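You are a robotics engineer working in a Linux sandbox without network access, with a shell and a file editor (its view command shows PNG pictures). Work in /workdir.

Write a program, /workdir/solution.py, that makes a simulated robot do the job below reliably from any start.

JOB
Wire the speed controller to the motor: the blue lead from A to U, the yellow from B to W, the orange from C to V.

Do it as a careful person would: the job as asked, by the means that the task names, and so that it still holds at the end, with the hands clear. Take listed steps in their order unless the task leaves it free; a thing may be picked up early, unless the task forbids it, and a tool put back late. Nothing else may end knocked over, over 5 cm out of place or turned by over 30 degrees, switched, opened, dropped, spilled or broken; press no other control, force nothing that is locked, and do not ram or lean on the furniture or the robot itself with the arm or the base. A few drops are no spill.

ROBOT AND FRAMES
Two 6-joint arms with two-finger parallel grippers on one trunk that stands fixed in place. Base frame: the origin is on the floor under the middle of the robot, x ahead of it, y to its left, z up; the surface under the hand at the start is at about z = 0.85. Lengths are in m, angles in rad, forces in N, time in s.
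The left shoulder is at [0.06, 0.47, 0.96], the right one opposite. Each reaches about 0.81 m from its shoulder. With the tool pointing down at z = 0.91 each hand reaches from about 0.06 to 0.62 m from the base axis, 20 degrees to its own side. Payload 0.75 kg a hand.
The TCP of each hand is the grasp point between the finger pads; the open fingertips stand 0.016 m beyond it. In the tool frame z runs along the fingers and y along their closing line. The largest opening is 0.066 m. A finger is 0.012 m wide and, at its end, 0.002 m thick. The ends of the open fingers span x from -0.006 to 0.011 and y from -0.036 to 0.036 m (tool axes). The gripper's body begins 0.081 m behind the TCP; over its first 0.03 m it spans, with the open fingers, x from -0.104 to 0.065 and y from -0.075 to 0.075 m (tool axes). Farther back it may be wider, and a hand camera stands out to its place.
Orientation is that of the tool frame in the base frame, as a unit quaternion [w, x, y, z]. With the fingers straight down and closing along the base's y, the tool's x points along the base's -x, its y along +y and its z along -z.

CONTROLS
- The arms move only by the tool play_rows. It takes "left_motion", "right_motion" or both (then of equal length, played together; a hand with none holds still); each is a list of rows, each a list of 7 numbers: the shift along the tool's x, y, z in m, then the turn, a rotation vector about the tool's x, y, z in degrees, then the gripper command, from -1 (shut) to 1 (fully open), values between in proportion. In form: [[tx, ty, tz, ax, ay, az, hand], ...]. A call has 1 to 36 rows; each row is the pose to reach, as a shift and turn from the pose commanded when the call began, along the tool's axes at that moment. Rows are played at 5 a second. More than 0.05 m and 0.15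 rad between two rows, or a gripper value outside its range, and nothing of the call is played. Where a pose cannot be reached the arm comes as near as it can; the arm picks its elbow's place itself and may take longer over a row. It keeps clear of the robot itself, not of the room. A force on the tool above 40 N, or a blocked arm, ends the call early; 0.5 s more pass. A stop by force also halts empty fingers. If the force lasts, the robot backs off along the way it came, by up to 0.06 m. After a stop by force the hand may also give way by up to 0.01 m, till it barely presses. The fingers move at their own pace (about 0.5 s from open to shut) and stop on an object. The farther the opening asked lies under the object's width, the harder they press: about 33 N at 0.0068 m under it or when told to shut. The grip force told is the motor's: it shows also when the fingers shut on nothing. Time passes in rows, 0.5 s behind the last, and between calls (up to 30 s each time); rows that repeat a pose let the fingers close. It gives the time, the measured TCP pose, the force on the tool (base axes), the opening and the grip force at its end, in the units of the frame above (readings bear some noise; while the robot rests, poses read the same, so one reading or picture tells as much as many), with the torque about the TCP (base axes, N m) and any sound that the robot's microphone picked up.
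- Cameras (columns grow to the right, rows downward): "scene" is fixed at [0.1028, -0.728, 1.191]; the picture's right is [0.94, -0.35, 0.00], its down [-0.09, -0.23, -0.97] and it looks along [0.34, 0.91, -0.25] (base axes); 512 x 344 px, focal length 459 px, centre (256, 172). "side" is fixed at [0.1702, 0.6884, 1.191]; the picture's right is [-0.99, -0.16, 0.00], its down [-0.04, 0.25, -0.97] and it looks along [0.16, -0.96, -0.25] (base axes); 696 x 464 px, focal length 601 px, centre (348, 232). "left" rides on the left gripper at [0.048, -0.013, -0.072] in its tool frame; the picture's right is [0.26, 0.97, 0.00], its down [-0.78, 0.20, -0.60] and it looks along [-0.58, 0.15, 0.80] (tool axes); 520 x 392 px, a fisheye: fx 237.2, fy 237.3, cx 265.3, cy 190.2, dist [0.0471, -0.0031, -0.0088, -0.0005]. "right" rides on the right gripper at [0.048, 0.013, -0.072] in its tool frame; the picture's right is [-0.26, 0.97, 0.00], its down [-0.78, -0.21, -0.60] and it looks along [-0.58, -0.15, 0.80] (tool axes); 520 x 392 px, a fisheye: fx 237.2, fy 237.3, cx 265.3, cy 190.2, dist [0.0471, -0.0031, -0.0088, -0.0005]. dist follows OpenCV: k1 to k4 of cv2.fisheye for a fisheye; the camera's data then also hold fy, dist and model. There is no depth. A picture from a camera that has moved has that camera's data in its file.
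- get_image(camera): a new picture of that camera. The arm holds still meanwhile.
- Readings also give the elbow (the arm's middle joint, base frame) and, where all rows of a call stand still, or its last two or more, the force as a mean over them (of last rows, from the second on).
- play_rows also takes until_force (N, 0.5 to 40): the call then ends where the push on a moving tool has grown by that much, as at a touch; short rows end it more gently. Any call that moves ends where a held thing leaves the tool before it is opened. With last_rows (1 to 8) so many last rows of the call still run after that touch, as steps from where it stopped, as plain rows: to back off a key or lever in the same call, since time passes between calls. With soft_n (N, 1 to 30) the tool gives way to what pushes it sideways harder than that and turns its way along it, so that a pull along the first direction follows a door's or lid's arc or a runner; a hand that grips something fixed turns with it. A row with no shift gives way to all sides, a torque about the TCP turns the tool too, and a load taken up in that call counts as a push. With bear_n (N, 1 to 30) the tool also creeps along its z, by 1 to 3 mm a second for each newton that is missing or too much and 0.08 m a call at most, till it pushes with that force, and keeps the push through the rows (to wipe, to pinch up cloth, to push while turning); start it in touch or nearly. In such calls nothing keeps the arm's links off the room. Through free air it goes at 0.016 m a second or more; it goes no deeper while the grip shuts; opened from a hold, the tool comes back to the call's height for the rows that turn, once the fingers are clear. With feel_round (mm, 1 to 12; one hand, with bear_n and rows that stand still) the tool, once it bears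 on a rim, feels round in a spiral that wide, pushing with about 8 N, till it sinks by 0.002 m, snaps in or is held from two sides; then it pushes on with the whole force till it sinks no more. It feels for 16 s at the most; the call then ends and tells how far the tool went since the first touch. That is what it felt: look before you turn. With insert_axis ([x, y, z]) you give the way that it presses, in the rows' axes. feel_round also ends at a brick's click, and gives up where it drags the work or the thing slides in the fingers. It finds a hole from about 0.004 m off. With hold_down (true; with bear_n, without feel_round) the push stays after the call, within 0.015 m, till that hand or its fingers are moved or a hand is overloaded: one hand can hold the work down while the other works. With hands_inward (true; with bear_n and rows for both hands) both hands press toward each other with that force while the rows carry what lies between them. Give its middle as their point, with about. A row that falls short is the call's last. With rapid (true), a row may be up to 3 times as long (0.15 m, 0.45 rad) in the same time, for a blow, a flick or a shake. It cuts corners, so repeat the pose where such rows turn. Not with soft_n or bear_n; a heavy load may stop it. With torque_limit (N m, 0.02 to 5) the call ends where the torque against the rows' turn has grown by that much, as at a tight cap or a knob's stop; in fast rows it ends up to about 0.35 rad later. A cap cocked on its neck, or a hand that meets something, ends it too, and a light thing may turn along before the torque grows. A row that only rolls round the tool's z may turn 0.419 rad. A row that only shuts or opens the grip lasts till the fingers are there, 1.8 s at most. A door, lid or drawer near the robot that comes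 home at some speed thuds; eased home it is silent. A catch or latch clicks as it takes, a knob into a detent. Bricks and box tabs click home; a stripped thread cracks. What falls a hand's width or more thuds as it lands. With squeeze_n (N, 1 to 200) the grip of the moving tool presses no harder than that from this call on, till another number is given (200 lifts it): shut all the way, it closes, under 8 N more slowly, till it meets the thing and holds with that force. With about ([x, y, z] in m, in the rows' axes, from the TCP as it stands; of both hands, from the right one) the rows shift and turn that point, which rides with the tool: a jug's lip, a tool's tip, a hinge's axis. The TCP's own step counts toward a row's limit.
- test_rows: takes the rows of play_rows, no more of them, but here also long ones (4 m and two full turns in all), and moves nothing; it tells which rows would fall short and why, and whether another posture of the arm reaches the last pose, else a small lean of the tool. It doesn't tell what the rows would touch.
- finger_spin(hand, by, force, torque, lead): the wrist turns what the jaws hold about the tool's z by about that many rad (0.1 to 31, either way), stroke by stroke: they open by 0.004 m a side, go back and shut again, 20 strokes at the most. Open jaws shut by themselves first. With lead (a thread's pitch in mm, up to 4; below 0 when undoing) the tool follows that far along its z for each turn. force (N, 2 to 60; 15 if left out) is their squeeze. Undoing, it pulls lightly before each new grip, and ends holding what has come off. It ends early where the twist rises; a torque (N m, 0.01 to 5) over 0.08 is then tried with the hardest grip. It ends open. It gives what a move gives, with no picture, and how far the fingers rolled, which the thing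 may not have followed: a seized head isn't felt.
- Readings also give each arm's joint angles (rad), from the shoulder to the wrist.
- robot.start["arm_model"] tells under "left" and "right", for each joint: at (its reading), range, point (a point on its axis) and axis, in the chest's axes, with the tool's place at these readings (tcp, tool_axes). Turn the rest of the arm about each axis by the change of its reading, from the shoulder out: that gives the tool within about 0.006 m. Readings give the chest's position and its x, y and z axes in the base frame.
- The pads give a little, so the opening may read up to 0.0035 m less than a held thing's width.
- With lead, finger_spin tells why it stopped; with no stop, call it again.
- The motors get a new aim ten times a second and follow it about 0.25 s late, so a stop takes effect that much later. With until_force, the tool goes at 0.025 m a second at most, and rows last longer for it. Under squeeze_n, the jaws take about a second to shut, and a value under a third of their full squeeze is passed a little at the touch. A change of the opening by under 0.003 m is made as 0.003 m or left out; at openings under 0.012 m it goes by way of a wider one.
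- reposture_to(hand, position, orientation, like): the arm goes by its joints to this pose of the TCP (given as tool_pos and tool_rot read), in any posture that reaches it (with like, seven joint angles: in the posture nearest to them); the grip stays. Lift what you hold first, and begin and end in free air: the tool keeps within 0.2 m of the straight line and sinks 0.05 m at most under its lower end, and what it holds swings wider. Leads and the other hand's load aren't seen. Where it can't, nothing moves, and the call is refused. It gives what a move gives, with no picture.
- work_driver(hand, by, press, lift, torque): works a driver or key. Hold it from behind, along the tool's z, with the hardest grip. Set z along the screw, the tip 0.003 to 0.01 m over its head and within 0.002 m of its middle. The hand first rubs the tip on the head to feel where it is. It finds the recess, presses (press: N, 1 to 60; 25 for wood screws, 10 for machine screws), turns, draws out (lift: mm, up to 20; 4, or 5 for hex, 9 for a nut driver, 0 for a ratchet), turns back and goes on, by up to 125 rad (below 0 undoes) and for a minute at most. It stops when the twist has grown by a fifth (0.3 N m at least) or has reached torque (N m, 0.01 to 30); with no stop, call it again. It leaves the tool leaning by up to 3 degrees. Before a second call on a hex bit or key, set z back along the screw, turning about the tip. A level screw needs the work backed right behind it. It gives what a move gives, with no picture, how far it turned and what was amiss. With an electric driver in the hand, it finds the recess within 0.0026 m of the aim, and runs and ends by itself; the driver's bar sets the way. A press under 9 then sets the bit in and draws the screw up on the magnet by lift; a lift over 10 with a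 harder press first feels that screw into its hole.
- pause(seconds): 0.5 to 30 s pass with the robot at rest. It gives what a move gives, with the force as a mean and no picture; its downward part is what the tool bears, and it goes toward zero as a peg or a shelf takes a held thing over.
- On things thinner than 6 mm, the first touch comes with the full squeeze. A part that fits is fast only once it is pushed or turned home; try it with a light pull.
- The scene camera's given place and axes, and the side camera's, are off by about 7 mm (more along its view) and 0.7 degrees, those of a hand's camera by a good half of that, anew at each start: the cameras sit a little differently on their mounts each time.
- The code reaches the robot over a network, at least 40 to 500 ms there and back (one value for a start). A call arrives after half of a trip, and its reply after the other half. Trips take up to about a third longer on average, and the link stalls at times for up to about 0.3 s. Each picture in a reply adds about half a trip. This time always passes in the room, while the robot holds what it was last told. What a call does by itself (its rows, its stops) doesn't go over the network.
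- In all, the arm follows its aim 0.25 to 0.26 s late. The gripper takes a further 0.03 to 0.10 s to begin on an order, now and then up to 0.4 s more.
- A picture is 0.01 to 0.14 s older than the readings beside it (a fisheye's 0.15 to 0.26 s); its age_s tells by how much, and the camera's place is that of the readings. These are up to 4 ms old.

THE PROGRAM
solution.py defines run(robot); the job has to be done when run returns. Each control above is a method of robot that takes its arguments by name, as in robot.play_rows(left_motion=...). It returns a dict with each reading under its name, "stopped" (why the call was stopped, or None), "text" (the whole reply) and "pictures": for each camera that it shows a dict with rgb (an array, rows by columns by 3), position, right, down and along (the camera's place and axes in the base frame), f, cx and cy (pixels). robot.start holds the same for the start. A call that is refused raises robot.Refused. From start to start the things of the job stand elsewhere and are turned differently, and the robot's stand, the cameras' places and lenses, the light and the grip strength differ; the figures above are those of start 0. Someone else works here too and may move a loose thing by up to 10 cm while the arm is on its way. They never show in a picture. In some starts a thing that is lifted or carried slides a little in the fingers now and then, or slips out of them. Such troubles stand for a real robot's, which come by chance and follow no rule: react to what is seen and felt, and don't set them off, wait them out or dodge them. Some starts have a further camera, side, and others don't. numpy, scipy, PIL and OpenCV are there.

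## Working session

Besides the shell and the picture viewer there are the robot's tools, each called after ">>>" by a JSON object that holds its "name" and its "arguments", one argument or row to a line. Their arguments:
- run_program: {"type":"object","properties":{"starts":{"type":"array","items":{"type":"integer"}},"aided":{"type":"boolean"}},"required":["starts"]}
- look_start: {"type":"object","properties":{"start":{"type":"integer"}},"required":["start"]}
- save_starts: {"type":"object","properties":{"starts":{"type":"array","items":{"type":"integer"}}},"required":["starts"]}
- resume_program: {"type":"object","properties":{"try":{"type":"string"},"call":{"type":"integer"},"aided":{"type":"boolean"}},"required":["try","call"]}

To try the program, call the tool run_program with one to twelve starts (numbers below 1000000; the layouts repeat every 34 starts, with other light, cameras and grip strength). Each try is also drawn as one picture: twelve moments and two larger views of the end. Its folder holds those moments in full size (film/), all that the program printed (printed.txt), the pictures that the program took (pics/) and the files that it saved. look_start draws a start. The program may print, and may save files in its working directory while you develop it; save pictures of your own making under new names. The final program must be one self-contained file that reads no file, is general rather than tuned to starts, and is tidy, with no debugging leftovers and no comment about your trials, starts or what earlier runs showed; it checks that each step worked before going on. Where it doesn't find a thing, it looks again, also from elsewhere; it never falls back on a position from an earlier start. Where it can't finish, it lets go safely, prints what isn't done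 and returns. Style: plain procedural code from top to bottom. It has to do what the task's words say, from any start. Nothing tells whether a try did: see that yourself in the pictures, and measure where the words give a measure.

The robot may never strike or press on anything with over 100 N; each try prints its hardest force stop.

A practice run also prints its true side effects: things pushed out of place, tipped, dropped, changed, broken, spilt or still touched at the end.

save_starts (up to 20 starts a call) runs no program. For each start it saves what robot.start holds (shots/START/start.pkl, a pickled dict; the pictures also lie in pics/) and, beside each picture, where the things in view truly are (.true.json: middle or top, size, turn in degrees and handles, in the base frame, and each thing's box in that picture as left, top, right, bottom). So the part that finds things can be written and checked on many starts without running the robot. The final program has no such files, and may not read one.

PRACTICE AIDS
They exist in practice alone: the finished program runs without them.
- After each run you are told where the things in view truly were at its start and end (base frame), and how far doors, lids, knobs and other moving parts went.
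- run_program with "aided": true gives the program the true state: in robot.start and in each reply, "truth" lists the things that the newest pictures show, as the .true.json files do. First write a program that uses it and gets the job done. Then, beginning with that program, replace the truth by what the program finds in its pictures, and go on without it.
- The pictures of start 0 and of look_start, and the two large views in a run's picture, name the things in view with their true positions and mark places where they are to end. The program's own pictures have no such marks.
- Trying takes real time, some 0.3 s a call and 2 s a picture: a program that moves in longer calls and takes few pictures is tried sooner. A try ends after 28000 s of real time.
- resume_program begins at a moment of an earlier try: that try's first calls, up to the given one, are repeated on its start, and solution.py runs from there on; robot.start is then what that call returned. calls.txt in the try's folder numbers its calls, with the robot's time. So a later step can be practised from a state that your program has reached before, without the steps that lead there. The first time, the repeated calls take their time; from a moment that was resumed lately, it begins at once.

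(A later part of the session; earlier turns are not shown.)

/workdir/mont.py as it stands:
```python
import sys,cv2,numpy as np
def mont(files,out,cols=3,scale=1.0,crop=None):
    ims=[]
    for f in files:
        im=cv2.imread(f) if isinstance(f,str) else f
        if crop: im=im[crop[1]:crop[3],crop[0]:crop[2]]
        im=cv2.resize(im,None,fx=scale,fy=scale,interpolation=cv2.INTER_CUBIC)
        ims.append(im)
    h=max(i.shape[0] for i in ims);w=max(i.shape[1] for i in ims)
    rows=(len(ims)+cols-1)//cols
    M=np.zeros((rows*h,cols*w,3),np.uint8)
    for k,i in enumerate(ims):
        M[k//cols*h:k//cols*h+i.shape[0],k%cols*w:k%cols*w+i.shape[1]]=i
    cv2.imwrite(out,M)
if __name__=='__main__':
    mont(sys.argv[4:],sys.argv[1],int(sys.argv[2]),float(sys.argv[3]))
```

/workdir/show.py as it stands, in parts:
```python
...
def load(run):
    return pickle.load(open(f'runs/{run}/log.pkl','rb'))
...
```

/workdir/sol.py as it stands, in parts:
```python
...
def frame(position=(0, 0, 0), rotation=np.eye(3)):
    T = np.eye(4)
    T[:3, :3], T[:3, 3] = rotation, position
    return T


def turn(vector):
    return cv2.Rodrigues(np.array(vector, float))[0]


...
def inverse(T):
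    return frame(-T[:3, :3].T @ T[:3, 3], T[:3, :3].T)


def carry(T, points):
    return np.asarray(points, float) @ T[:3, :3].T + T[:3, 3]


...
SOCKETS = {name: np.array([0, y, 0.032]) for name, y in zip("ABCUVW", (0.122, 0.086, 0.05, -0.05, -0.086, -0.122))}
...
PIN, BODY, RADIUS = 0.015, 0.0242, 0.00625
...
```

```bash
cd /workdir; for r in runs/012_*; do echo $r; cut -c1-150 $r/trace.txt | sed 's/: it sank.*//' ; done
```

```text
runs/012_start0
[5 p1 6s] camera left True [101.2 100.  106.8]
[10 p3 11s] camera right True [100.5 100.  100.3]
[15 p5 22s] find_stand True [460.3 -10.6  -4.2]
[24 p9 35s] SURVEY blue (-79,-116,6 -0d) (-78,-211,7 -0d) stand [454.6  -9.2   5.2]
[24 p9 35s]   pick right (-79,-116,6 -0d) (0.26, 0.0)
[34 p13 49s]     picked [ 0.1 -0.1 -0.8  0.1 52.3  2.8] 0.0105
[34 p13 49s]   lay (-66,-10,6 34d)
[43 p15 64s] SURVEY blue (-67,-12,7 34d) (-76,-215,7 -30d) stand [454.8  -7.7  12.3]
[43 p15 64s]   pick right (-76,-215,7 -30d) (0.26, 0.0)
[53 p19 78s]     picked [ 0.8 -0.2 -0.3 -0.1 51.4 -2.7] 0.0105
[53 p19 78s]   insert U 0.1 (0.04, -1.3, 0.6, 0.0)
[61 p21 93s]       press True [ 4.5 -2.4 28.4] [16.  39.1 63.3]
[63 p22 95s]       tip [-7.1  0.9 -2. ]
[65 p23 97s]       tip [-2.9  0.6  0.4]
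[66 p23 115s]       feel 19 [[0.0009, -0.0015, 0.0024]] [[6.31, -3.92, 26.93], [-11.55, -1.47, -0.4]] None 
[68 p23 118s]    !! play_rows stopped in row 1 (right hand): the force on the tool changed by as much as was asked; the commanded pose now lies on the
[69 p24 118s]       tip [ 0.8  7.6 -0.1]
[71 p24 122s]       press True [ 8.1 -4.9 21.9] [12.8 38.3 62.9]
[71 p24 122s]       tip [ 0.7  7.3 -0.6]
[73 p25 124s]       tip [-1.   2.2 11.5]
[75 p26 126s]       tip [-1.9  2.1  9.8]
[77 p27 128s]       tip [-1.7 -0.6  5. ]
[78 p27 146s]       feel 25 [[0.0029, 0.0015, 0.0]] [[4.51, -2.56, 19.79], [-11.79, -1.95, 0.21]] None 
[80 p27 149s]    !! play_rows stopped in row 1 (right hand): the force on the tool changed by as much as was asked; the commanded pose now lies on the
[81 p28 149s]       held [  -2.6    0.2    4.3    0.  -107.8  -17.7] 0.81 0.0105
[81 p28 149s]       tip [0.7 5.4 7.1]
[83 p28 153s]       press True [ 4.8 -4.3 18.2] [12.6 37.8 63.1]
[83 p28 153s]       tip [0.5 5.4 6.9]
[85 p29 155s]       held [  0.4  -0.3   0.1  -0.  -68.8  -1.2] 0.98 0.0105
[85 p29 155s]       tip [-3.6  0.7  2.9]
[87 p30 157s]       tip [-4.9  0.7  2.7]
[89 p31 159s]       tip [-5.1  1.6  1.5]
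[90 p31 183s]       feel 28 [[0.0307, 0.006, 0.0106]] [[4.9, -2.4, 17.89], [-14.25, -1.51, -0.89]] None 
[92 p31 186s]    !! play_rows stopped in row 1 (right hand): the force on the tool changed by as much as was asked; the commanded pose now lies on the
[93 p32 186s]       not registered right 0.13 87
[93 p32 186s]       held [ -1.7  -1.4  -1.4   0.  -70.4 -65.5] 0.58 0.0105
[93 p32 186s]       tip [14.7  9.9  7.3]
[97 p32 196s]     seated False
[102 p34 204s] SURVEY blue (-47,12,6 -6d) (-37,-36,6 7d) stand [466.5 -11.3  64.7]
[102 p34 204s]   pick right (-37,-36,6 7d) (0.26, 0.0)
[109 p37 214s]       refind failed 0.003 0.5
[109 p37 214s]     picked None 0.0257
[116 p39 224s] SURVEY blue (-47,12,6 -6d) (-37,-36,6 7d) stand [465.6 -11.9  60. ]
[116 p39 224s]   covered (-37,-36,6 7d)
[116 p39 224s]   pick left (-47,12,6 -6d) (0.26, 0.0)
[126 p43 238s]     picked [-1.2  0.5 -1.  -0.  22.4 -4.1] 0.0105
[126 p43 238s]   insert A -0.22 (0.04, 1.3, 0.44, 0.0)
[134 p45 254s]       press True [ 6.   4.1 29.1] [12.9 38.2 62. ]
[136 p46 255s]       tip [-5.5 -0.8  0.3]
[137 p46 259s]       feel 19 [[0.0077, 0.0004, -0.0001]] [[-9.79, 6.8, 2.04], [5.51, 2.3, 27.95]] None 
[138 p47 259s]       tip [13.1  0.5 -1.7]
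[140 p47 263s]       press True [ 6.7  2.2 29.5] [12.3 40.7 63. ]
[140 p47 263s]       tip [13.1  0.6 -1.7]
[141 p47 268s]       feel 25 [[0.0033, 0.0001, -0.0004]] [[-12.48, 7.26, 2.75], [5.55, 2.56, 28.29]] snap 
[142 p48 268s]       tip [15.5  0.5 -1.3]
[145 p48 274s]     seated True
[150 p50 282s] SURVEY blue (-45,-37,6 -48d) stand [466.8 -12.6  57.2]
[150 p50 282s]   covered (-45,-37,6 -48d)
[150 p50 282s] NOTHING TO TRY
[154 p52 285s] SURVEY yellow (-60,189,6 -14d) (-83,98,6 -13d) stand [466.1 -12.7  58. ]
[154 p52 285s]   pick left (-83,98,6 -13d) (0.26, 0.0)
[167 p57 302s]       held [ -2.5   0.6   1.5  -0.  -17.4   1.6] 0.83 0.0105
[167 p57 302s]     picked [-2.6  0.6 -1.2  0.  20.4  1.6] 0.0105
[167 p57 302s]   lay (-135,-10,6 -0d)
[176 p59 316s] SURVEY yellow (-105,144,6 20d) (-138,-11,7 -12d) stand [465.9 -12.7  62.2]
[176 p59 316s]   covered (-138,-11,7 -12d)
[176 p59 316s]   pick left (-105,144,6 20d) (0.26, 0.0)
[186 p63 330s]     picked [ -0.    0.8  -1.5  -0.3  -8.  -15.6] 0.0109
[186 p63 330s]   insert B -0.35 (0.04, 1.3, 0.6, 0.26)
[194 p65 344s]       press True [ 2.   1.9 20.6] [12.5 40.9 64.4]
[196 p66 346s]       tip [-5.4 -1.4  1.4]
[197 p66 356s]       feel 19 [[0.001, -0.008, 0.0068]] [[-11.05, 2.33, -0.55], [3.55, 1.75, 22.28]] None 
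[199 p66 359s]    !! play_rows stopped in row 1 (left hand): the force on the tool changed by as much as was asked; the commanded pose now lies on the
[200 p67 359s]       tip [  0.3 -15.3   4.1]
[202 p67 363s]       press True [ 8.6  7.6 23.1] [12.2 40.4 64.7]
[202 p67 363s]       tip [  0.2 -15.3   4. ]
[204 p68 365s]       tip [-3.9  1.2  1.5]
[205 p68 371s]       feel 25 [[0.0107, 0.0008, -0.0009]] [[-11.17, 7.38, 2.07], [7.72, 5.67, 22.63]] None 
[206 p69 371s]       tip [11.1 -0.  -2.2]
[208 p69 375s]       press True [ 3.3  1.2 24.5] [12.7 40.8 64.9]
[208 p69 375s]       tip [11.1  0.1 -2.3]
[209 p69 392s]       feel 28 [[0.0034, 0.0015, -0.0001]] [[-12.82, 1.72, 0.08], [4.91, 2.64, 23.97]] None 
[211 p69 395s]    !! play_rows stopped in row 1 (left hand): the force on the tool changed by as much as was asked; the commanded pose now lies on the
[212 p70 395s]       tip [13.6 -0.2 -1.9]
[216 p70 403s]     seated False
[221 p72 411s] SURVEY yellow (-86,119,7 155d) (-122,-25,5 -53d) stand [461.6  -6.2  78.6]
[221 p72 411s]   covered (-86,119,7 155d)
[221 p72 411s]   covered (-122,-25,5 -53d)
[221 p72 411s] NOTHING TO TRY
[225 p74 415s] SURVEY orange (-74,20,7 -6d) (-83,-79,7 -6d) stand [458.2  -5.4  81.8]
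[225 p74 415s]   pick right (-83,-79,7 -6d) (0.26, 0.0)
[235 p78 428s]     picked [-0.1  0.1 -0.3  0.2 32.9  6.3] 0.0105
[235 p78 428s]   insert V 0.5 (-0.04, -1.3, 0.6, 0.0)
[243 p80 443s]       press True [ 3.8 -1.5 20.9] [ 10.4 -39.9  62.8]
[245 p81 444s]       tip [-6.2  0.5 -1.3]
[246 p81 450s]       feel 19 [[0.0061, 0.0004, 0.0004]] [[4.25, -2.48, 22.23], [-9.7, -6.63, 1.52]] snap )
[247 p82 450s]       tip [21.4  5.6 -5.2]
[249 p82 454s]       press True [ 9.1 -6.8 25. ] [ 10.6 -42.7  62.6]
[249 p82 454s]       tip [21.5  5.6 -5.1]
[250 p82 471s]       feel 25 [[0.0009, -0.0002, -0.0003]] [[8.84, -7.01, 24.21], [-12.47, -4.74, 0.51]] None 
[252 p82 474s]    !! play_rows stopped in row 1 (right hand): the force on the tool changed by as much as was asked; the commanded pose now lies on th
[253 p83 474s]       tip [23.   7.  -6.7]
[255 p83 478s]       press True [ 9.3 -8.1 22.2] [ 10.7 -40.6  62.7]
[255 p83 478s]       tip [23.   7.  -6.7]
[256 p83 495s]       feel 28 [[0.057, -0.0025, 0.0013]] [[5.97, -4.64, 16.91], [-13.38, -4.73, -0.6]] None 
[258 p83 498s]    !! play_rows stopped in row 1 (right hand): the force on the tool changed by as much as was asked; the commanded pose now lies on th
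[259 p84 498s]       not registered right 0.06 84
[259 p84 498s]       not registered right 0.04 79
[259 p84 498s]       not registered right 0.14 121
[260 p84 503s]    !! play_rows None pop []
[263 p84 508s]     seated False
[268 p86 516s] SURVEY orange (-98,60,8 27d) (-99,-59,7 3d) stand [481.2  -7.8 315.8]
[268 p86 516s]   pick left (-98,60,8 27d) (0.26, 0.0)
[273 p88 526s]       refind failed 0.004 0.4
[273 p88 526s]     picked None 0.0257
[280 p90 536s] SURVEY orange (-95,62,7 26d) (-100,-61,7 2d) stand [482.9  -9.  314.6]
[280 p90 536s]   pick left (-95,62,7 26d) (0.26, 0.0)
[290 p94 550s]       held None 0.4 0.0109
[290 p94 550s]     picked None 0.0109
[298 p96 562s] SURVEY orange (-89,58,8 18d) (-99,-61,7 1d) stand [483.3  -8.8 314.3]
[298 p96 562s]   pick left (-89,58,8 18d) (0.26, 0.0)
[305 p99 573s]       refind failed 0.003 0.48
[305 p99 573s]     picked None 0.026
[312 p101 582s] SURVEY orange (-89,58,7 18d) (-99,-61,7 1d) stand [483.5  -9.  315.2]
[312 p101 582s]   pick left (-89,58,7 18d) (0.26, 0.0)
[322 p105 596s]       refind failed 0.003 0.35
[322 p105 596s]     picked None 0.0264
[329 p107 606s] SURVEY orange (-89,58,8 18d) (-99,-59,8 3d) stand [483.3  -8.6 315.2]
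[329 p107 606s]   pick left (-89,58,8 18d) (0.26, 0.0)
[342 p112 623s]     picked [ 3.4  0.3  1.1 -0.2 -3.7 -7.5] 0.0109
[342 p112 623s]   insert C -0.1 (-0.04, 1.3, 0.6, 0.0)
[348 p114 633s]       not registered right 0.53 96
[350 p114 637s]       press True [ 7.8  4.1 29.7] [ 12.8 -39.4  65.5]
[352 p115 639s]       tip [-4.7  1.7 -1.1]
[353 p115 647s]       feel 19 [[0.0069, 0.0017, -0.0002]] [[-12.51, 7.98, 1.38], [5.22, 2.66, 25.61]] snap 
[354 p116 647s]       held [  0.6   0.5   0.8  -0.  -70.   14.8] 0.85 0.0109
[354 p116 647s]       tip [18.2  0.2 -1.3]
[357 p116 652s]     seated True
[360 p116 662s] real 1052 cpu 49
runs/012_start7
[5 p1 6s] camera left True [ 89.6 100.  107.1]
[10 p3 12s] camera right True [103.8 100.   94.6]
[15 p5 24s] find_stand True [405.6  41.   44.6]
[25 p9 38s] SURVEY blue (-49,-106,7 -3d) (-53,-202,7 -3d) stand [400.1  41.9  22.3]
[25 p9 38s]   pick right (-49,-106,7 -3d) (0.26, 0.0)
[35 p13 53s]     picked [ 1.6 -0.6 -1.1 -0.  30.4 -0.4] 0.0107
[35 p13 53s]   lay (-66,-9,6 17d)
[44 p15 67s] SURVEY blue (-69,-6,8 30d) (-54,-204,7 -33d) stand [400.4  40.9  21.2]
[44 p15 67s]   pick right (-54,-204,7 -33d) (0.26, 0.0)
[54 p19 82s]     picked [ 1.  -0.7 -1.  -0.  36.  -3.2] 0.0107
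[54 p19 82s]   insert U 0.1 (0.04, -1.3, 0.6, 0.0)
[59 p20 93s]     seated False
[64 p22 99s] SURVEY blue (-65,-12,7 -26d) (-53,-47,8 5d) stand [397.1  41.3  14.9]
[64 p22 99s]   pick right (-53,-47,8 5d) (0.26, 0.0)
[74 p26 114s]     picked [ 0.5 -0.3 -0.9  0.1 56.1  2.2] 0.0107
[74 p26 114s]   insert U 0.1 (0.04, -1.3, 0.6, 0.0)
[79 p27 123s]     seated False
[84 p29 129s] SURVEY blue (-64,-12,7 -26d) (-51,-47,7 7d) stand [397.3  40.2  10.2]
[84 p29 129s]   pick right (-51,-47,7 7d) (0.26, 0.0)
[94 p33 144s]     picked [ 1.2 -0.4 -1.1  0.  53.6  1.3] 0.0107
[94 p33 144s]   insert U 0.1 (0.04, -1.3, 0.6, 0.0)
[99 p34 153s]     seated False
[104 p36 159s] SURVEY blue (-63,-11,7 -24d) (-49,-49,8 6d) stand [397.   41.    6.6]
[104 p36 159s]   pick right (-49,-49,8 6d) (0.26, 0.0)
[114 p40 174s]     picked [ 1.4 -0.4 -1.1 -0.1 57.1 -2.4] 0.0107
[114 p40 174s]   insert U 0.1 (0.04, -1.3, 0.6, 0.0)
[119 p41 183s]     seated False
[124 p43 190s] SURVEY blue (-62,-10,7 -23d) (-51,-46,8 9d) stand [397.7  41.4   5.5]
[124 p43 190s]   pick right (-51,-46,8 9d) (0.26, 0.0)
[134 p47 204s]     picked [-0.1 -0.3 -0.4 -0.1 50.8 -2.7] 0.0107
[134 p47 204s]   insert U 0.1 (0.04, -1.3, 0.6, 0.0)
[139 p48 214s]     seated False
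[144 p50 220s] SURVEY yellow (-52,186,8 -36d) (-111,115,6 -35d) stand [397.9  41.9   3.2]
[144 p50 220s]   pick left (-111,115,6 -35d) (0.26, 0.0)
[154 p54 236s]     picked [ 0.   0.3 -1.1 -0.2 30.4 -9.7] 0.0107
[154 p54 236s]   lay (-128,-18,6 -17d)
[163 p56 252s] SURVEY yellow (-85,152,8 22d) (-131,-21,8 -26d) stand [400.   40.2   0. ]
[163 p56 252s]   pick left (-85,152,8 22d) (0.26, 0.0)
[176 p61 271s]     picked [ 1.3  0.5 -0.9 -0.2  3.2 -8. ] 0.0107
[176 p61 271s]   insert B -0.5 (0.04, 1.3, 0.6, 0.0)
[184 p63 288s]       press True [ 7.2  5.5 25.9] [13.6 42.1 62.7]
[186 p64 289s]       tip [-5.4 -1.4 -0.8]
[187 p64 300s]       feel 19 [[0.0107, -0.0002, -0.0002]] [[-11.8, 4.22, 2.82], [6.91, 5.71, 25.78]] snap 
[188 p65 300s]       tip [14.8 -0.7 -1.5]
[191 p65 305s]     seated True
[195 p67 313s] SURVEY yellow (-134,-31,7 -55d) stand [398.   43.8  -2.2]
[195 p67 313s]   covered (-134,-31,7 -55d)
[195 p67 313s] NOTHING TO TRY
[199 p69 317s] SURVEY orange (-77,26,8 -0d) (-77,-70,8 -3d) stand [397.5  43.7  -1.8]
[199 p69 317s]   covered (-77,-70,8 -3d)
[199 p69 317s]   pick left (-77,26,8 -0d) (0.26, 0.0)
[212 p74 336s]     picked [ -1.2   0.4  -1.4  -0.3  26.7 -10.3] 0.0107
[212 p74 336s]   insert C -0.1 (-0.04, 1.3, 0.6, 0.0)
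[218 p76 346s]       not registered right 0.48 81
[220 p76 351s]       press True [ 8.3  5.6 24.6] [ 10.7 -37.7  63. ]
[222 p77 352s]       tip [-3.8 -2.7  2.2]
[224 p78 355s]       tip [-3.  -0.8  1.2]
[225 p78 362s]       feel 19 [[0.0108, 0.0007, -0.0002]] [[-10.29, 7.73, 2.14], [8.76, 6.98, 22.25]] None 
[226 p79 362s]       tip [11.  -0.2 -2.1]
[228 p79 366s]       press True [ 5.8  3.1 24.8] [ 14.4 -37.6  62.9]
[228 p79 366s]       tip [11.  -0.1 -2.1]
[229 p79 379s]       feel 25 [[0.0089, -0.0001, -0.0002]] [[-12.09, 4.64, 1.72], [4.87, 1.95, 23.91]] snap 
[230 p80 379s]       not registered left 0.49 49
[230 p80 379s]       tip [15.1  0.3 -1.8]
[233 p80 385s]     seated True
[238 p82 393s] SURVEY orange (-78,-84,7 -29d) stand [402.2  41.9 -14.4]
[238 p82 393s]   pick right (-78,-84,7 -29d) (0.26, 0.0)
[248 p86 408s]     picked [ 0.4 -0.7 -0.4 -0.1 27.7 -7.6] 0.0107
[248 p86 408s]   insert V 0.5 (-0.04, -1.3, 0.6, 0.0)
[256 p88 425s]       press True [ 9.8 -7.8 26.9] [  9.5 -40.9  62. ]
[258 p89 426s]       tip [-5.2  2.8  2.1]
[260 p90 429s]       tip [-3.9 -0.1  1.6]
[261 p90 447s]       feel 19 [[0.0007, 0.0033, 0.0037]] [[9.05, -7.73, 24.31], [-10.66, -1.18, -0.59]] None 
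[263 p90 450s]    !! play_rows stopped in row 1 (right hand): the force on the tool changed by as much as was asked; the commanded pose now lies on th
[264 p91 450s]       tip [1.6 9.1 2.6]
[266 p91 455s]       press True [ 8.3 -6.4 27.5] [ 11.4 -40.1  62.4]
[266 p91 455s]       tip [1.6 9.  2.4]
[268 p92 457s]       tip [-4.9  0.2  0.1]
[269 p92 476s]       feel 25 [[0.0007, 0.0024, 0.0046]] [[8.48, -6.7, 25.15], [-10.64, -1.36, -0.48]] None 
[271 p92 479s]    !! play_rows stopped in row 1 (right hand): the force on the tool changed by as much as was asked; the commanded pose now lies on th
[272 p93 479s]       tip [1.4 9.6 3.3]
[274 p93 483s]       press True [ 4.3 -1.4 27.2] [ 12.6 -42.3  62.6]
[274 p93 483s]       tip [1.6 9.9 4.1]
[276 p94 486s]       tip [-4.4  0.8  0.8]
[277 p94 505s]       feel 28 [[0.0098, -0.0037, -0.0008]] [[6.06, -3.95, 25.5], [-11.05, -1.46, -0.33]] None )
[278 p95 505s]       tip [ 9.2  3.5 -4.8]
[282 p95 513s]     seated False
[287 p97 522s] SURVEY orange (-44,-86,8 -23d) stand [398.1  38.4 -26.5]
[287 p97 522s]   pick right (-44,-86,8 -23d) (0.26, 0.0)
[297 p101 536s]     picked [ -1.   -0.6  -0.3  -0.6 126.  -10.8] 0.0111
[297 p101 536s]   insert V 0.5 (-0.04, -1.3, 0.6, 0.0)
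[299 p102 541s]       held [  2.3   0.2  -2.1  -0.  -26.6  14.7] 0.5 0.0109
[305 p103 553s]       press True [ 8.6 -6.3 26.4] [ 12.6 -41.   62.2]
[307 p104 555s]       tip [-4.1  0.8 -1.2]
[308 p104 574s]       feel 19 [[0.0008, 0.0018, 0.0049]] [[8.61, -7.55, 23.82], [-10.12, -1.08, -0.61]] None 
[310 p104 576s]    !! play_rows stopped in row 1 (right hand): the force on the tool changed by as much as was asked; the commanded pose now lies on t
[311 p105 576s]       held [ -0.7   0.3   2.6  -0.  -71.6   2.5] 0.54 0.0107
[311 p105 576s]       tip [3.  9.3 3.1]
[313 p105 581s]       press True [ 8.5 -8.2 24.1] [ 12.5 -41.7  62.6]
[313 p105 581s]       tip [3.1 9.4 3.3]
[314 p105 599s]       feel 25 [[0.0008, 0.0014, 0.004]] [[8.8, -7.85, 23.8], [-10.43, -0.67, -0.4]] None 
[316 p105 602s]    !! play_rows stopped in row 1 (right hand): the force on the tool changed by as much as was asked; the commanded pose now lies on t
[317 p106 602s]       tip [ 2.1 17.   6.5]
[319 p106 606s]       press True [ 6.3 -6.  23.3] [ 13.1 -41.7  62.6]
[319 p106 606s]       tip [ 2.1 16.9  6.5]
[321 p107 610s]       tip [-2.2  2.9  0.1]
[323 p108 612s]       tip [-3.9 -0.5  1.4]
[324 p108 622s]       feel 28 [[0.0097, -0.0036, -0.0022]] [[7.73, -6.77, 23.17], [-9.45, -2.51, -0.29]] None )
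[325 p109 622s]       tip [11.1  3.6 -2.4]
[329 p109 630s]     seated False
[334 p111 639s] SURVEY orange (-1,-83,8 1d) stand [392.1  32.9 -73.7]
[334 p111 639s] NOTHING TO TRY
[336 p111 646s] real 1007 cpu 49
```

```bash
cd /workdir && cat > t8.py <<'E'
import sys,numpy as np,sol,show
from sol import *
np.set_printoptions(linewidth=200,precision=1,suppress=True)
for run in sys.argv[1:]:
    D=show.load(run)
    for L in D['looks']:
        if L['by']!='look_at_stand' or not L['fits'] or not L['truth']: continue
        col,pose,share=L['fits'][-1]; p=inverse(L['stand'])@pose; tip=carry(p,PIN*X)
        if tip[0]<-0.012: continue
        name=min(SOCKETS,key=lambda n:abs(SOCKETS[n][1]-tip[1]))
        st=[t for t in L['truth'] if t['name']=='motor test stand']; pl=[t for t in L['truth'] if t['name']==col+' plug']
        if not st or not pl: continue
        st=st[0]; t=min(pl,key=lambda t:np.linalg.norm(t['centre']-pose[:3,3]))
        S=frame(np.array(st['centre'])*[1,1,0]+[0,0,0.85],turn(np.radians(st['yaw']+90)*Z))@frame(-0.032*X)
        ax=turn(np.radians(t['yaw']+90)*Z)@turn(-np.radians(t['tilt']-90)*Y)@X
        tt=carry(inverse(S),np.array(t['centre'])+0.0243*ax)
        nxt=D['calls'][L['call']]
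        print(run[4:],L['pic'],L['hand'][0],name,'est',(tip-SOCKETS[name])*1000,'true',(tt-SOCKETS[name])*1000,'pitch',round(np.degrees(p[2,0])),t['tilt']-90,'yaw',round(np.degrees(p[1,0])),t['yaw']-st['yaw'],'sh %.2f %.2f %d'%(share,L['share'],L['possible']),'FEEL' if 'feel_round' in nxt[1] else '')
E
python3 t8.py 012_start0 012_start7; python3 show.py 012_start7 90 91 92 94 104 64 -f -s 4 -z 220,100,330,250 -c 3; python3 - <<'E'
import pickle
D=pickle.load(open('/workdir/runs/012_start0/log.pkl','rb'))
for i in (65,67,245): print(D['calls'][i][2]['stopped'], '|', D['calls'][i][2]['text'][-420:].replace('\n',' / '))
E
```

```text
start0 22 r U est [-7.1  0.9 -2. ] true [-8.7  1.  -0.6] pitch 0 1 yaw 0 0.0 sh 0.71 0.92 37 
start0 23 r U est [-2.9  0.6  0.4] true [-5.7  0.   2.8] pitch 1 2 yaw 0 0.0 sh 0.65 0.89 37 FEEL
start0 24 r U est [ 0.8  7.6 -0.1] true [-0.8  7.7  2.3] pitch 0 3 yaw 4 4.0 sh 0.75 0.91 44 
start0 25 r U est [-1.   2.2 11.5] true [-2.8  2.4 14.7] pitch 0 4 yaw 0 1.0 sh 0.60 1.00 67 
start0 26 r U est [-1.9  2.1  9.8] true [-3.7  2.  12.3] pitch 0 3 yaw 0 0.0 sh 0.62 0.97 63 
start0 27 r U est [-1.7 -0.6  5. ] true [-3.8  1.   7.7] pitch 2 4 yaw -1 0.0 sh 0.65 0.80 46 FEEL
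start0 28 r U est [0.7 5.4 7.1] true [-0.8  6.4 12.1] pitch 5 17 yaw 0 1.0 sh 0.81 0.93 41 
start0 29 r U est [-3.6  0.7  2.9] true [-5.2  1.4  7.1] pitch 4 12 yaw -1 1.0 sh 0.98 0.75 36 
start0 30 r U est [-4.9  0.7  2.7] true [-5.9  0.4  5.4] pitch 1 8 yaw 1 1.0 sh 0.85 0.81 36 
start0 31 r U est [-5.1  1.6  1.5] true [-4.9  1.4  4. ] pitch 1 7 yaw 0 1.0 sh 0.85 0.76 33 FEEL
start0 32 r U est [29.4  9.7  7.3] true [ 1.  13.1 32.4] pitch 4 53 yaw -4 -4.0 sh 0.58 0.13 87 
start0 46 l A est [-5.5 -0.8  0.3] true [-6.4 -1.3  2.4] pitch 0 1 yaw 0 0.0 sh 0.98 1.00 45 FEEL
start0 47 l A est [13.1  0.5 -1.7] true [12.7 -0.7  0. ] pitch 0 0 yaw 1 0.0 sh 1.00 0.98 52 
start0 48 l A est [15.5  0.5 -1.3] true [15.7  0.1  0. ] pitch 0 0 yaw 0 0.0 sh 1.00 0.98 51 
start0 66 l B est [-5.4 -1.4  1.4] true [-6.  -1.   3.6] pitch -1 -1 yaw 1 1.0 sh 1.00 0.99 69 FEEL
start0 67 l B est [  0.3 -15.3   4.1] true [ -0.9 -14.8   5.7] pitch -3 -3 yaw -1 0.0 sh 1.00 1.03 64 
start0 68 l B est [-3.9  1.2  1.5] true [-4.7  1.5  3. ] pitch 0 0 yaw 0 0.0 sh 1.00 0.99 71 FEEL
start0 69 l B est [11.1 -0.  -2.2] true [11.1 -0.2  0.4] pitch -1 1 yaw 1 1.0 sh 1.00 0.98 64 
start0 70 l B est [13.6 -0.2 -1.9] true [12.2 -0.6  0.4] pitch -1 1 yaw -1 -2.0 sh 1.00 0.93 73 
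start0 81 r V est [-6.2  0.5 -1.3] true [-10.2  -1.5   0.8] pitch 1 2 yaw 0 0.0 sh 0.58 0.86 114 FEEL
start0 82 r V est [21.4  5.6 -5.2] true [15.1 -0.2  0. ] pitch 0 0 yaw 2 0.0 sh 0.67 0.88 110 
start0 83 r V est [23.   7.  -6.7] true [14.1 -0.1  0. ] pitch 1 0 yaw 2 0.0 sh 0.65 0.92 111 
start0 84 r V est [79.7  5.5 -1.1] true [14.  -0.8 -0.4] pitch 9 -1 yaw 10 -2.0 sh 0.62 0.06 84 
start0 115 l C est [-4.7  1.7 -1.1] true [-7.1  2.5  0. ] pitch 3 0 yaw 0 0.0 sh 0.79 0.88 42 FEEL
start0 116 l C est [18.2  0.2 -1.3] true [14.7  1.3  0. ] pitch 5 0 yaw 0 0.0 sh 0.85 0.69 45 
start7 64 l B est [-5.4 -1.4 -0.8] true [-6.7 -1.   0. ] pitch -1 0 yaw 0 0.0 sh 0.94 0.98 83 FEEL
start7 65 l B est [14.8 -0.7 -1.5] true [14.3  0.   0. ] pitch -3 0 yaw -1 0.0 sh 0.92 1.02 86 
start7 77 l C est [-3.8 -2.7  2.2] true [-4.7 -3.   3.8] pitch 1 2 yaw 1 0.0 sh 0.96 0.89 45 
start7 78 l C est [-3.  -0.8  1.2] true [-3.7 -1.   2.4] pitch 0 1 yaw 0 0.0 sh 0.96 0.93 42 FEEL
start7 79 l C est [11.  -0.2 -2.1] true [10.3  0.   0. ] pitch -1 0 yaw 1 0.0 sh 1.00 0.82 44 
start7 80 l C est [20.3 -1.4 -1.8] true [14.4  0.7  0. ] pitch -2 0 yaw 0 1.0 sh 1.00 0.49 49 
start7 89 r V est [-5.2  2.8  2.1] true [-8.2  2.3  4. ] pitch 1 0 yaw 0 1.0 sh 0.54 0.79 91 
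start7 90 r V est [-3.9 -0.1  1.6] true [-7.2 -1.1  2.6] pitch 0 -1 yaw 0 0.0 sh 0.56 0.83 93 FEEL
start7 91 r V est [1.6 9.1 2.6] true [-1.4  6.8  4.7] pitch -1 -3 yaw 4 2.0 sh 0.52 0.76 78 
start7 92 r V est [-4.9  0.2  0.1] true [-8.2 -1.6  1.2] pitch 1 -2 yaw 0 -1.0 sh 0.56 0.85 88 FEEL
start7 93 r V est [1.4 9.6 3.3] true [-1.4  7.8  4.3] pitch -1 -4 yaw 3 2.0 sh 0.52 0.73 78 
start7 94 r V est [-4.4  0.8  0.8] true [-8.2 -1.6  1.7] pitch 0 -3 yaw 0 -1.0 sh 0.60 0.81 89 FEEL
start7 95 r V est [ 9.2  3.5 -4.8] true [ 5.7  0.1 -0.7] pitch -5 -4 yaw 3 0.0 sh 0.52 0.74 81 
start7 104 r V est [-4.1  0.8 -1.2] true [-9.7 -2.8  3. ] pitch 1 0 yaw 0 -1.0 sh 0.56 0.79 102 FEEL
start7 105 r V est [3.  9.3 3.1] true [-1.   6.8  4.6] pitch 3 -1 yaw 2 2.0 sh 0.54 0.83 93 
start7 106 r V est [ 2.1 17.   6.5] true [-1.3 14.1  8.7] pitch 0 -3 yaw 6 5.0 sh 0.52 0.73 79 
start7 107 r V est [-2.2  2.9  0.1] true [-6.8 -0.7  2.7] pitch 0 -3 yaw 1 -1.0 sh 0.50 0.86 100 
start7 108 r V est [-3.9 -0.5  1.4] true [-8.7 -3.2  2.7] pitch 1 -3 yaw -1 -2.0 sh 0.54 0.87 100 FEEL
start7 109 r V est [11.1  3.6 -2.4] true [ 7.3 -0.8 -0.3] pitch -1 -3 yaw 2 0.0 sh 0.50 0.75 92 
None | .28, 0.08] / right_grip_width: 0.0105 / right_gripper_force: 33.6 / right_joint angles: [0.904, 0.571, 0.0, 1.312, -0.202, 1.016, 0.885] / right_elbow: [0.191, -0.3029, 1.18] / right joints allow a turn about the tool's z of: [2.094, -3.84] / the right tool went since the first touch: [0.0009, -0.0015, 0.0024] / chest position: [-0.0006, -0.0001, 0.9601] / chest axes: [[1.0, 0.0, 0.0005], [0.0, 1.0, 0.0001], [-0.0005, -0.0001, 1.0]]
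stopped in row 1 (right hand): the force on the tool changed by as much as was asked; the commanded pose now lies on the row's line, as far along as the tool got | 902, 0.571, 0.0, 1.325, -0.194, 0.993, 0.883] / right_elbow: [0.1919, -0.304, 1.1801] / right joints allow a turn about the tool's z of: [2.094, -3.84] / chest position: [-0.0002, -0.0, 0.9601] / chest axes: [[1.0, 0.0, 0.0001], [0.0, 1.0, 0.0], [-0.0001, 0.0, 1.0]] / stopped in row 1 (right hand): the force on the tool changed by as much as was asked; the commanded pose now lies on the row's line, as far along as the tool got
stopped in row 3 (right hand): it sank and bears again, or is held from two sides; the commanded pose is now the measured one | elbow: [0.2, -0.357, 1.2069] / right joints allow a turn about the tool's z of: [2.618, -3.316] / the right tool went since the first touch: [0.0061, 0.0004, 0.0004] / chest position: [-0.0003, -0.0001, 0.9601] / chest axes: [[1.0, 0.0, 0.0003], [0.0, 1.0, 0.0001], [-0.0003, -0.0001, 1.0]] / heard: snap / stopped in row 3 (right hand): it sank and bears again, or is held from two sides; the commanded pose is now the measured one
```

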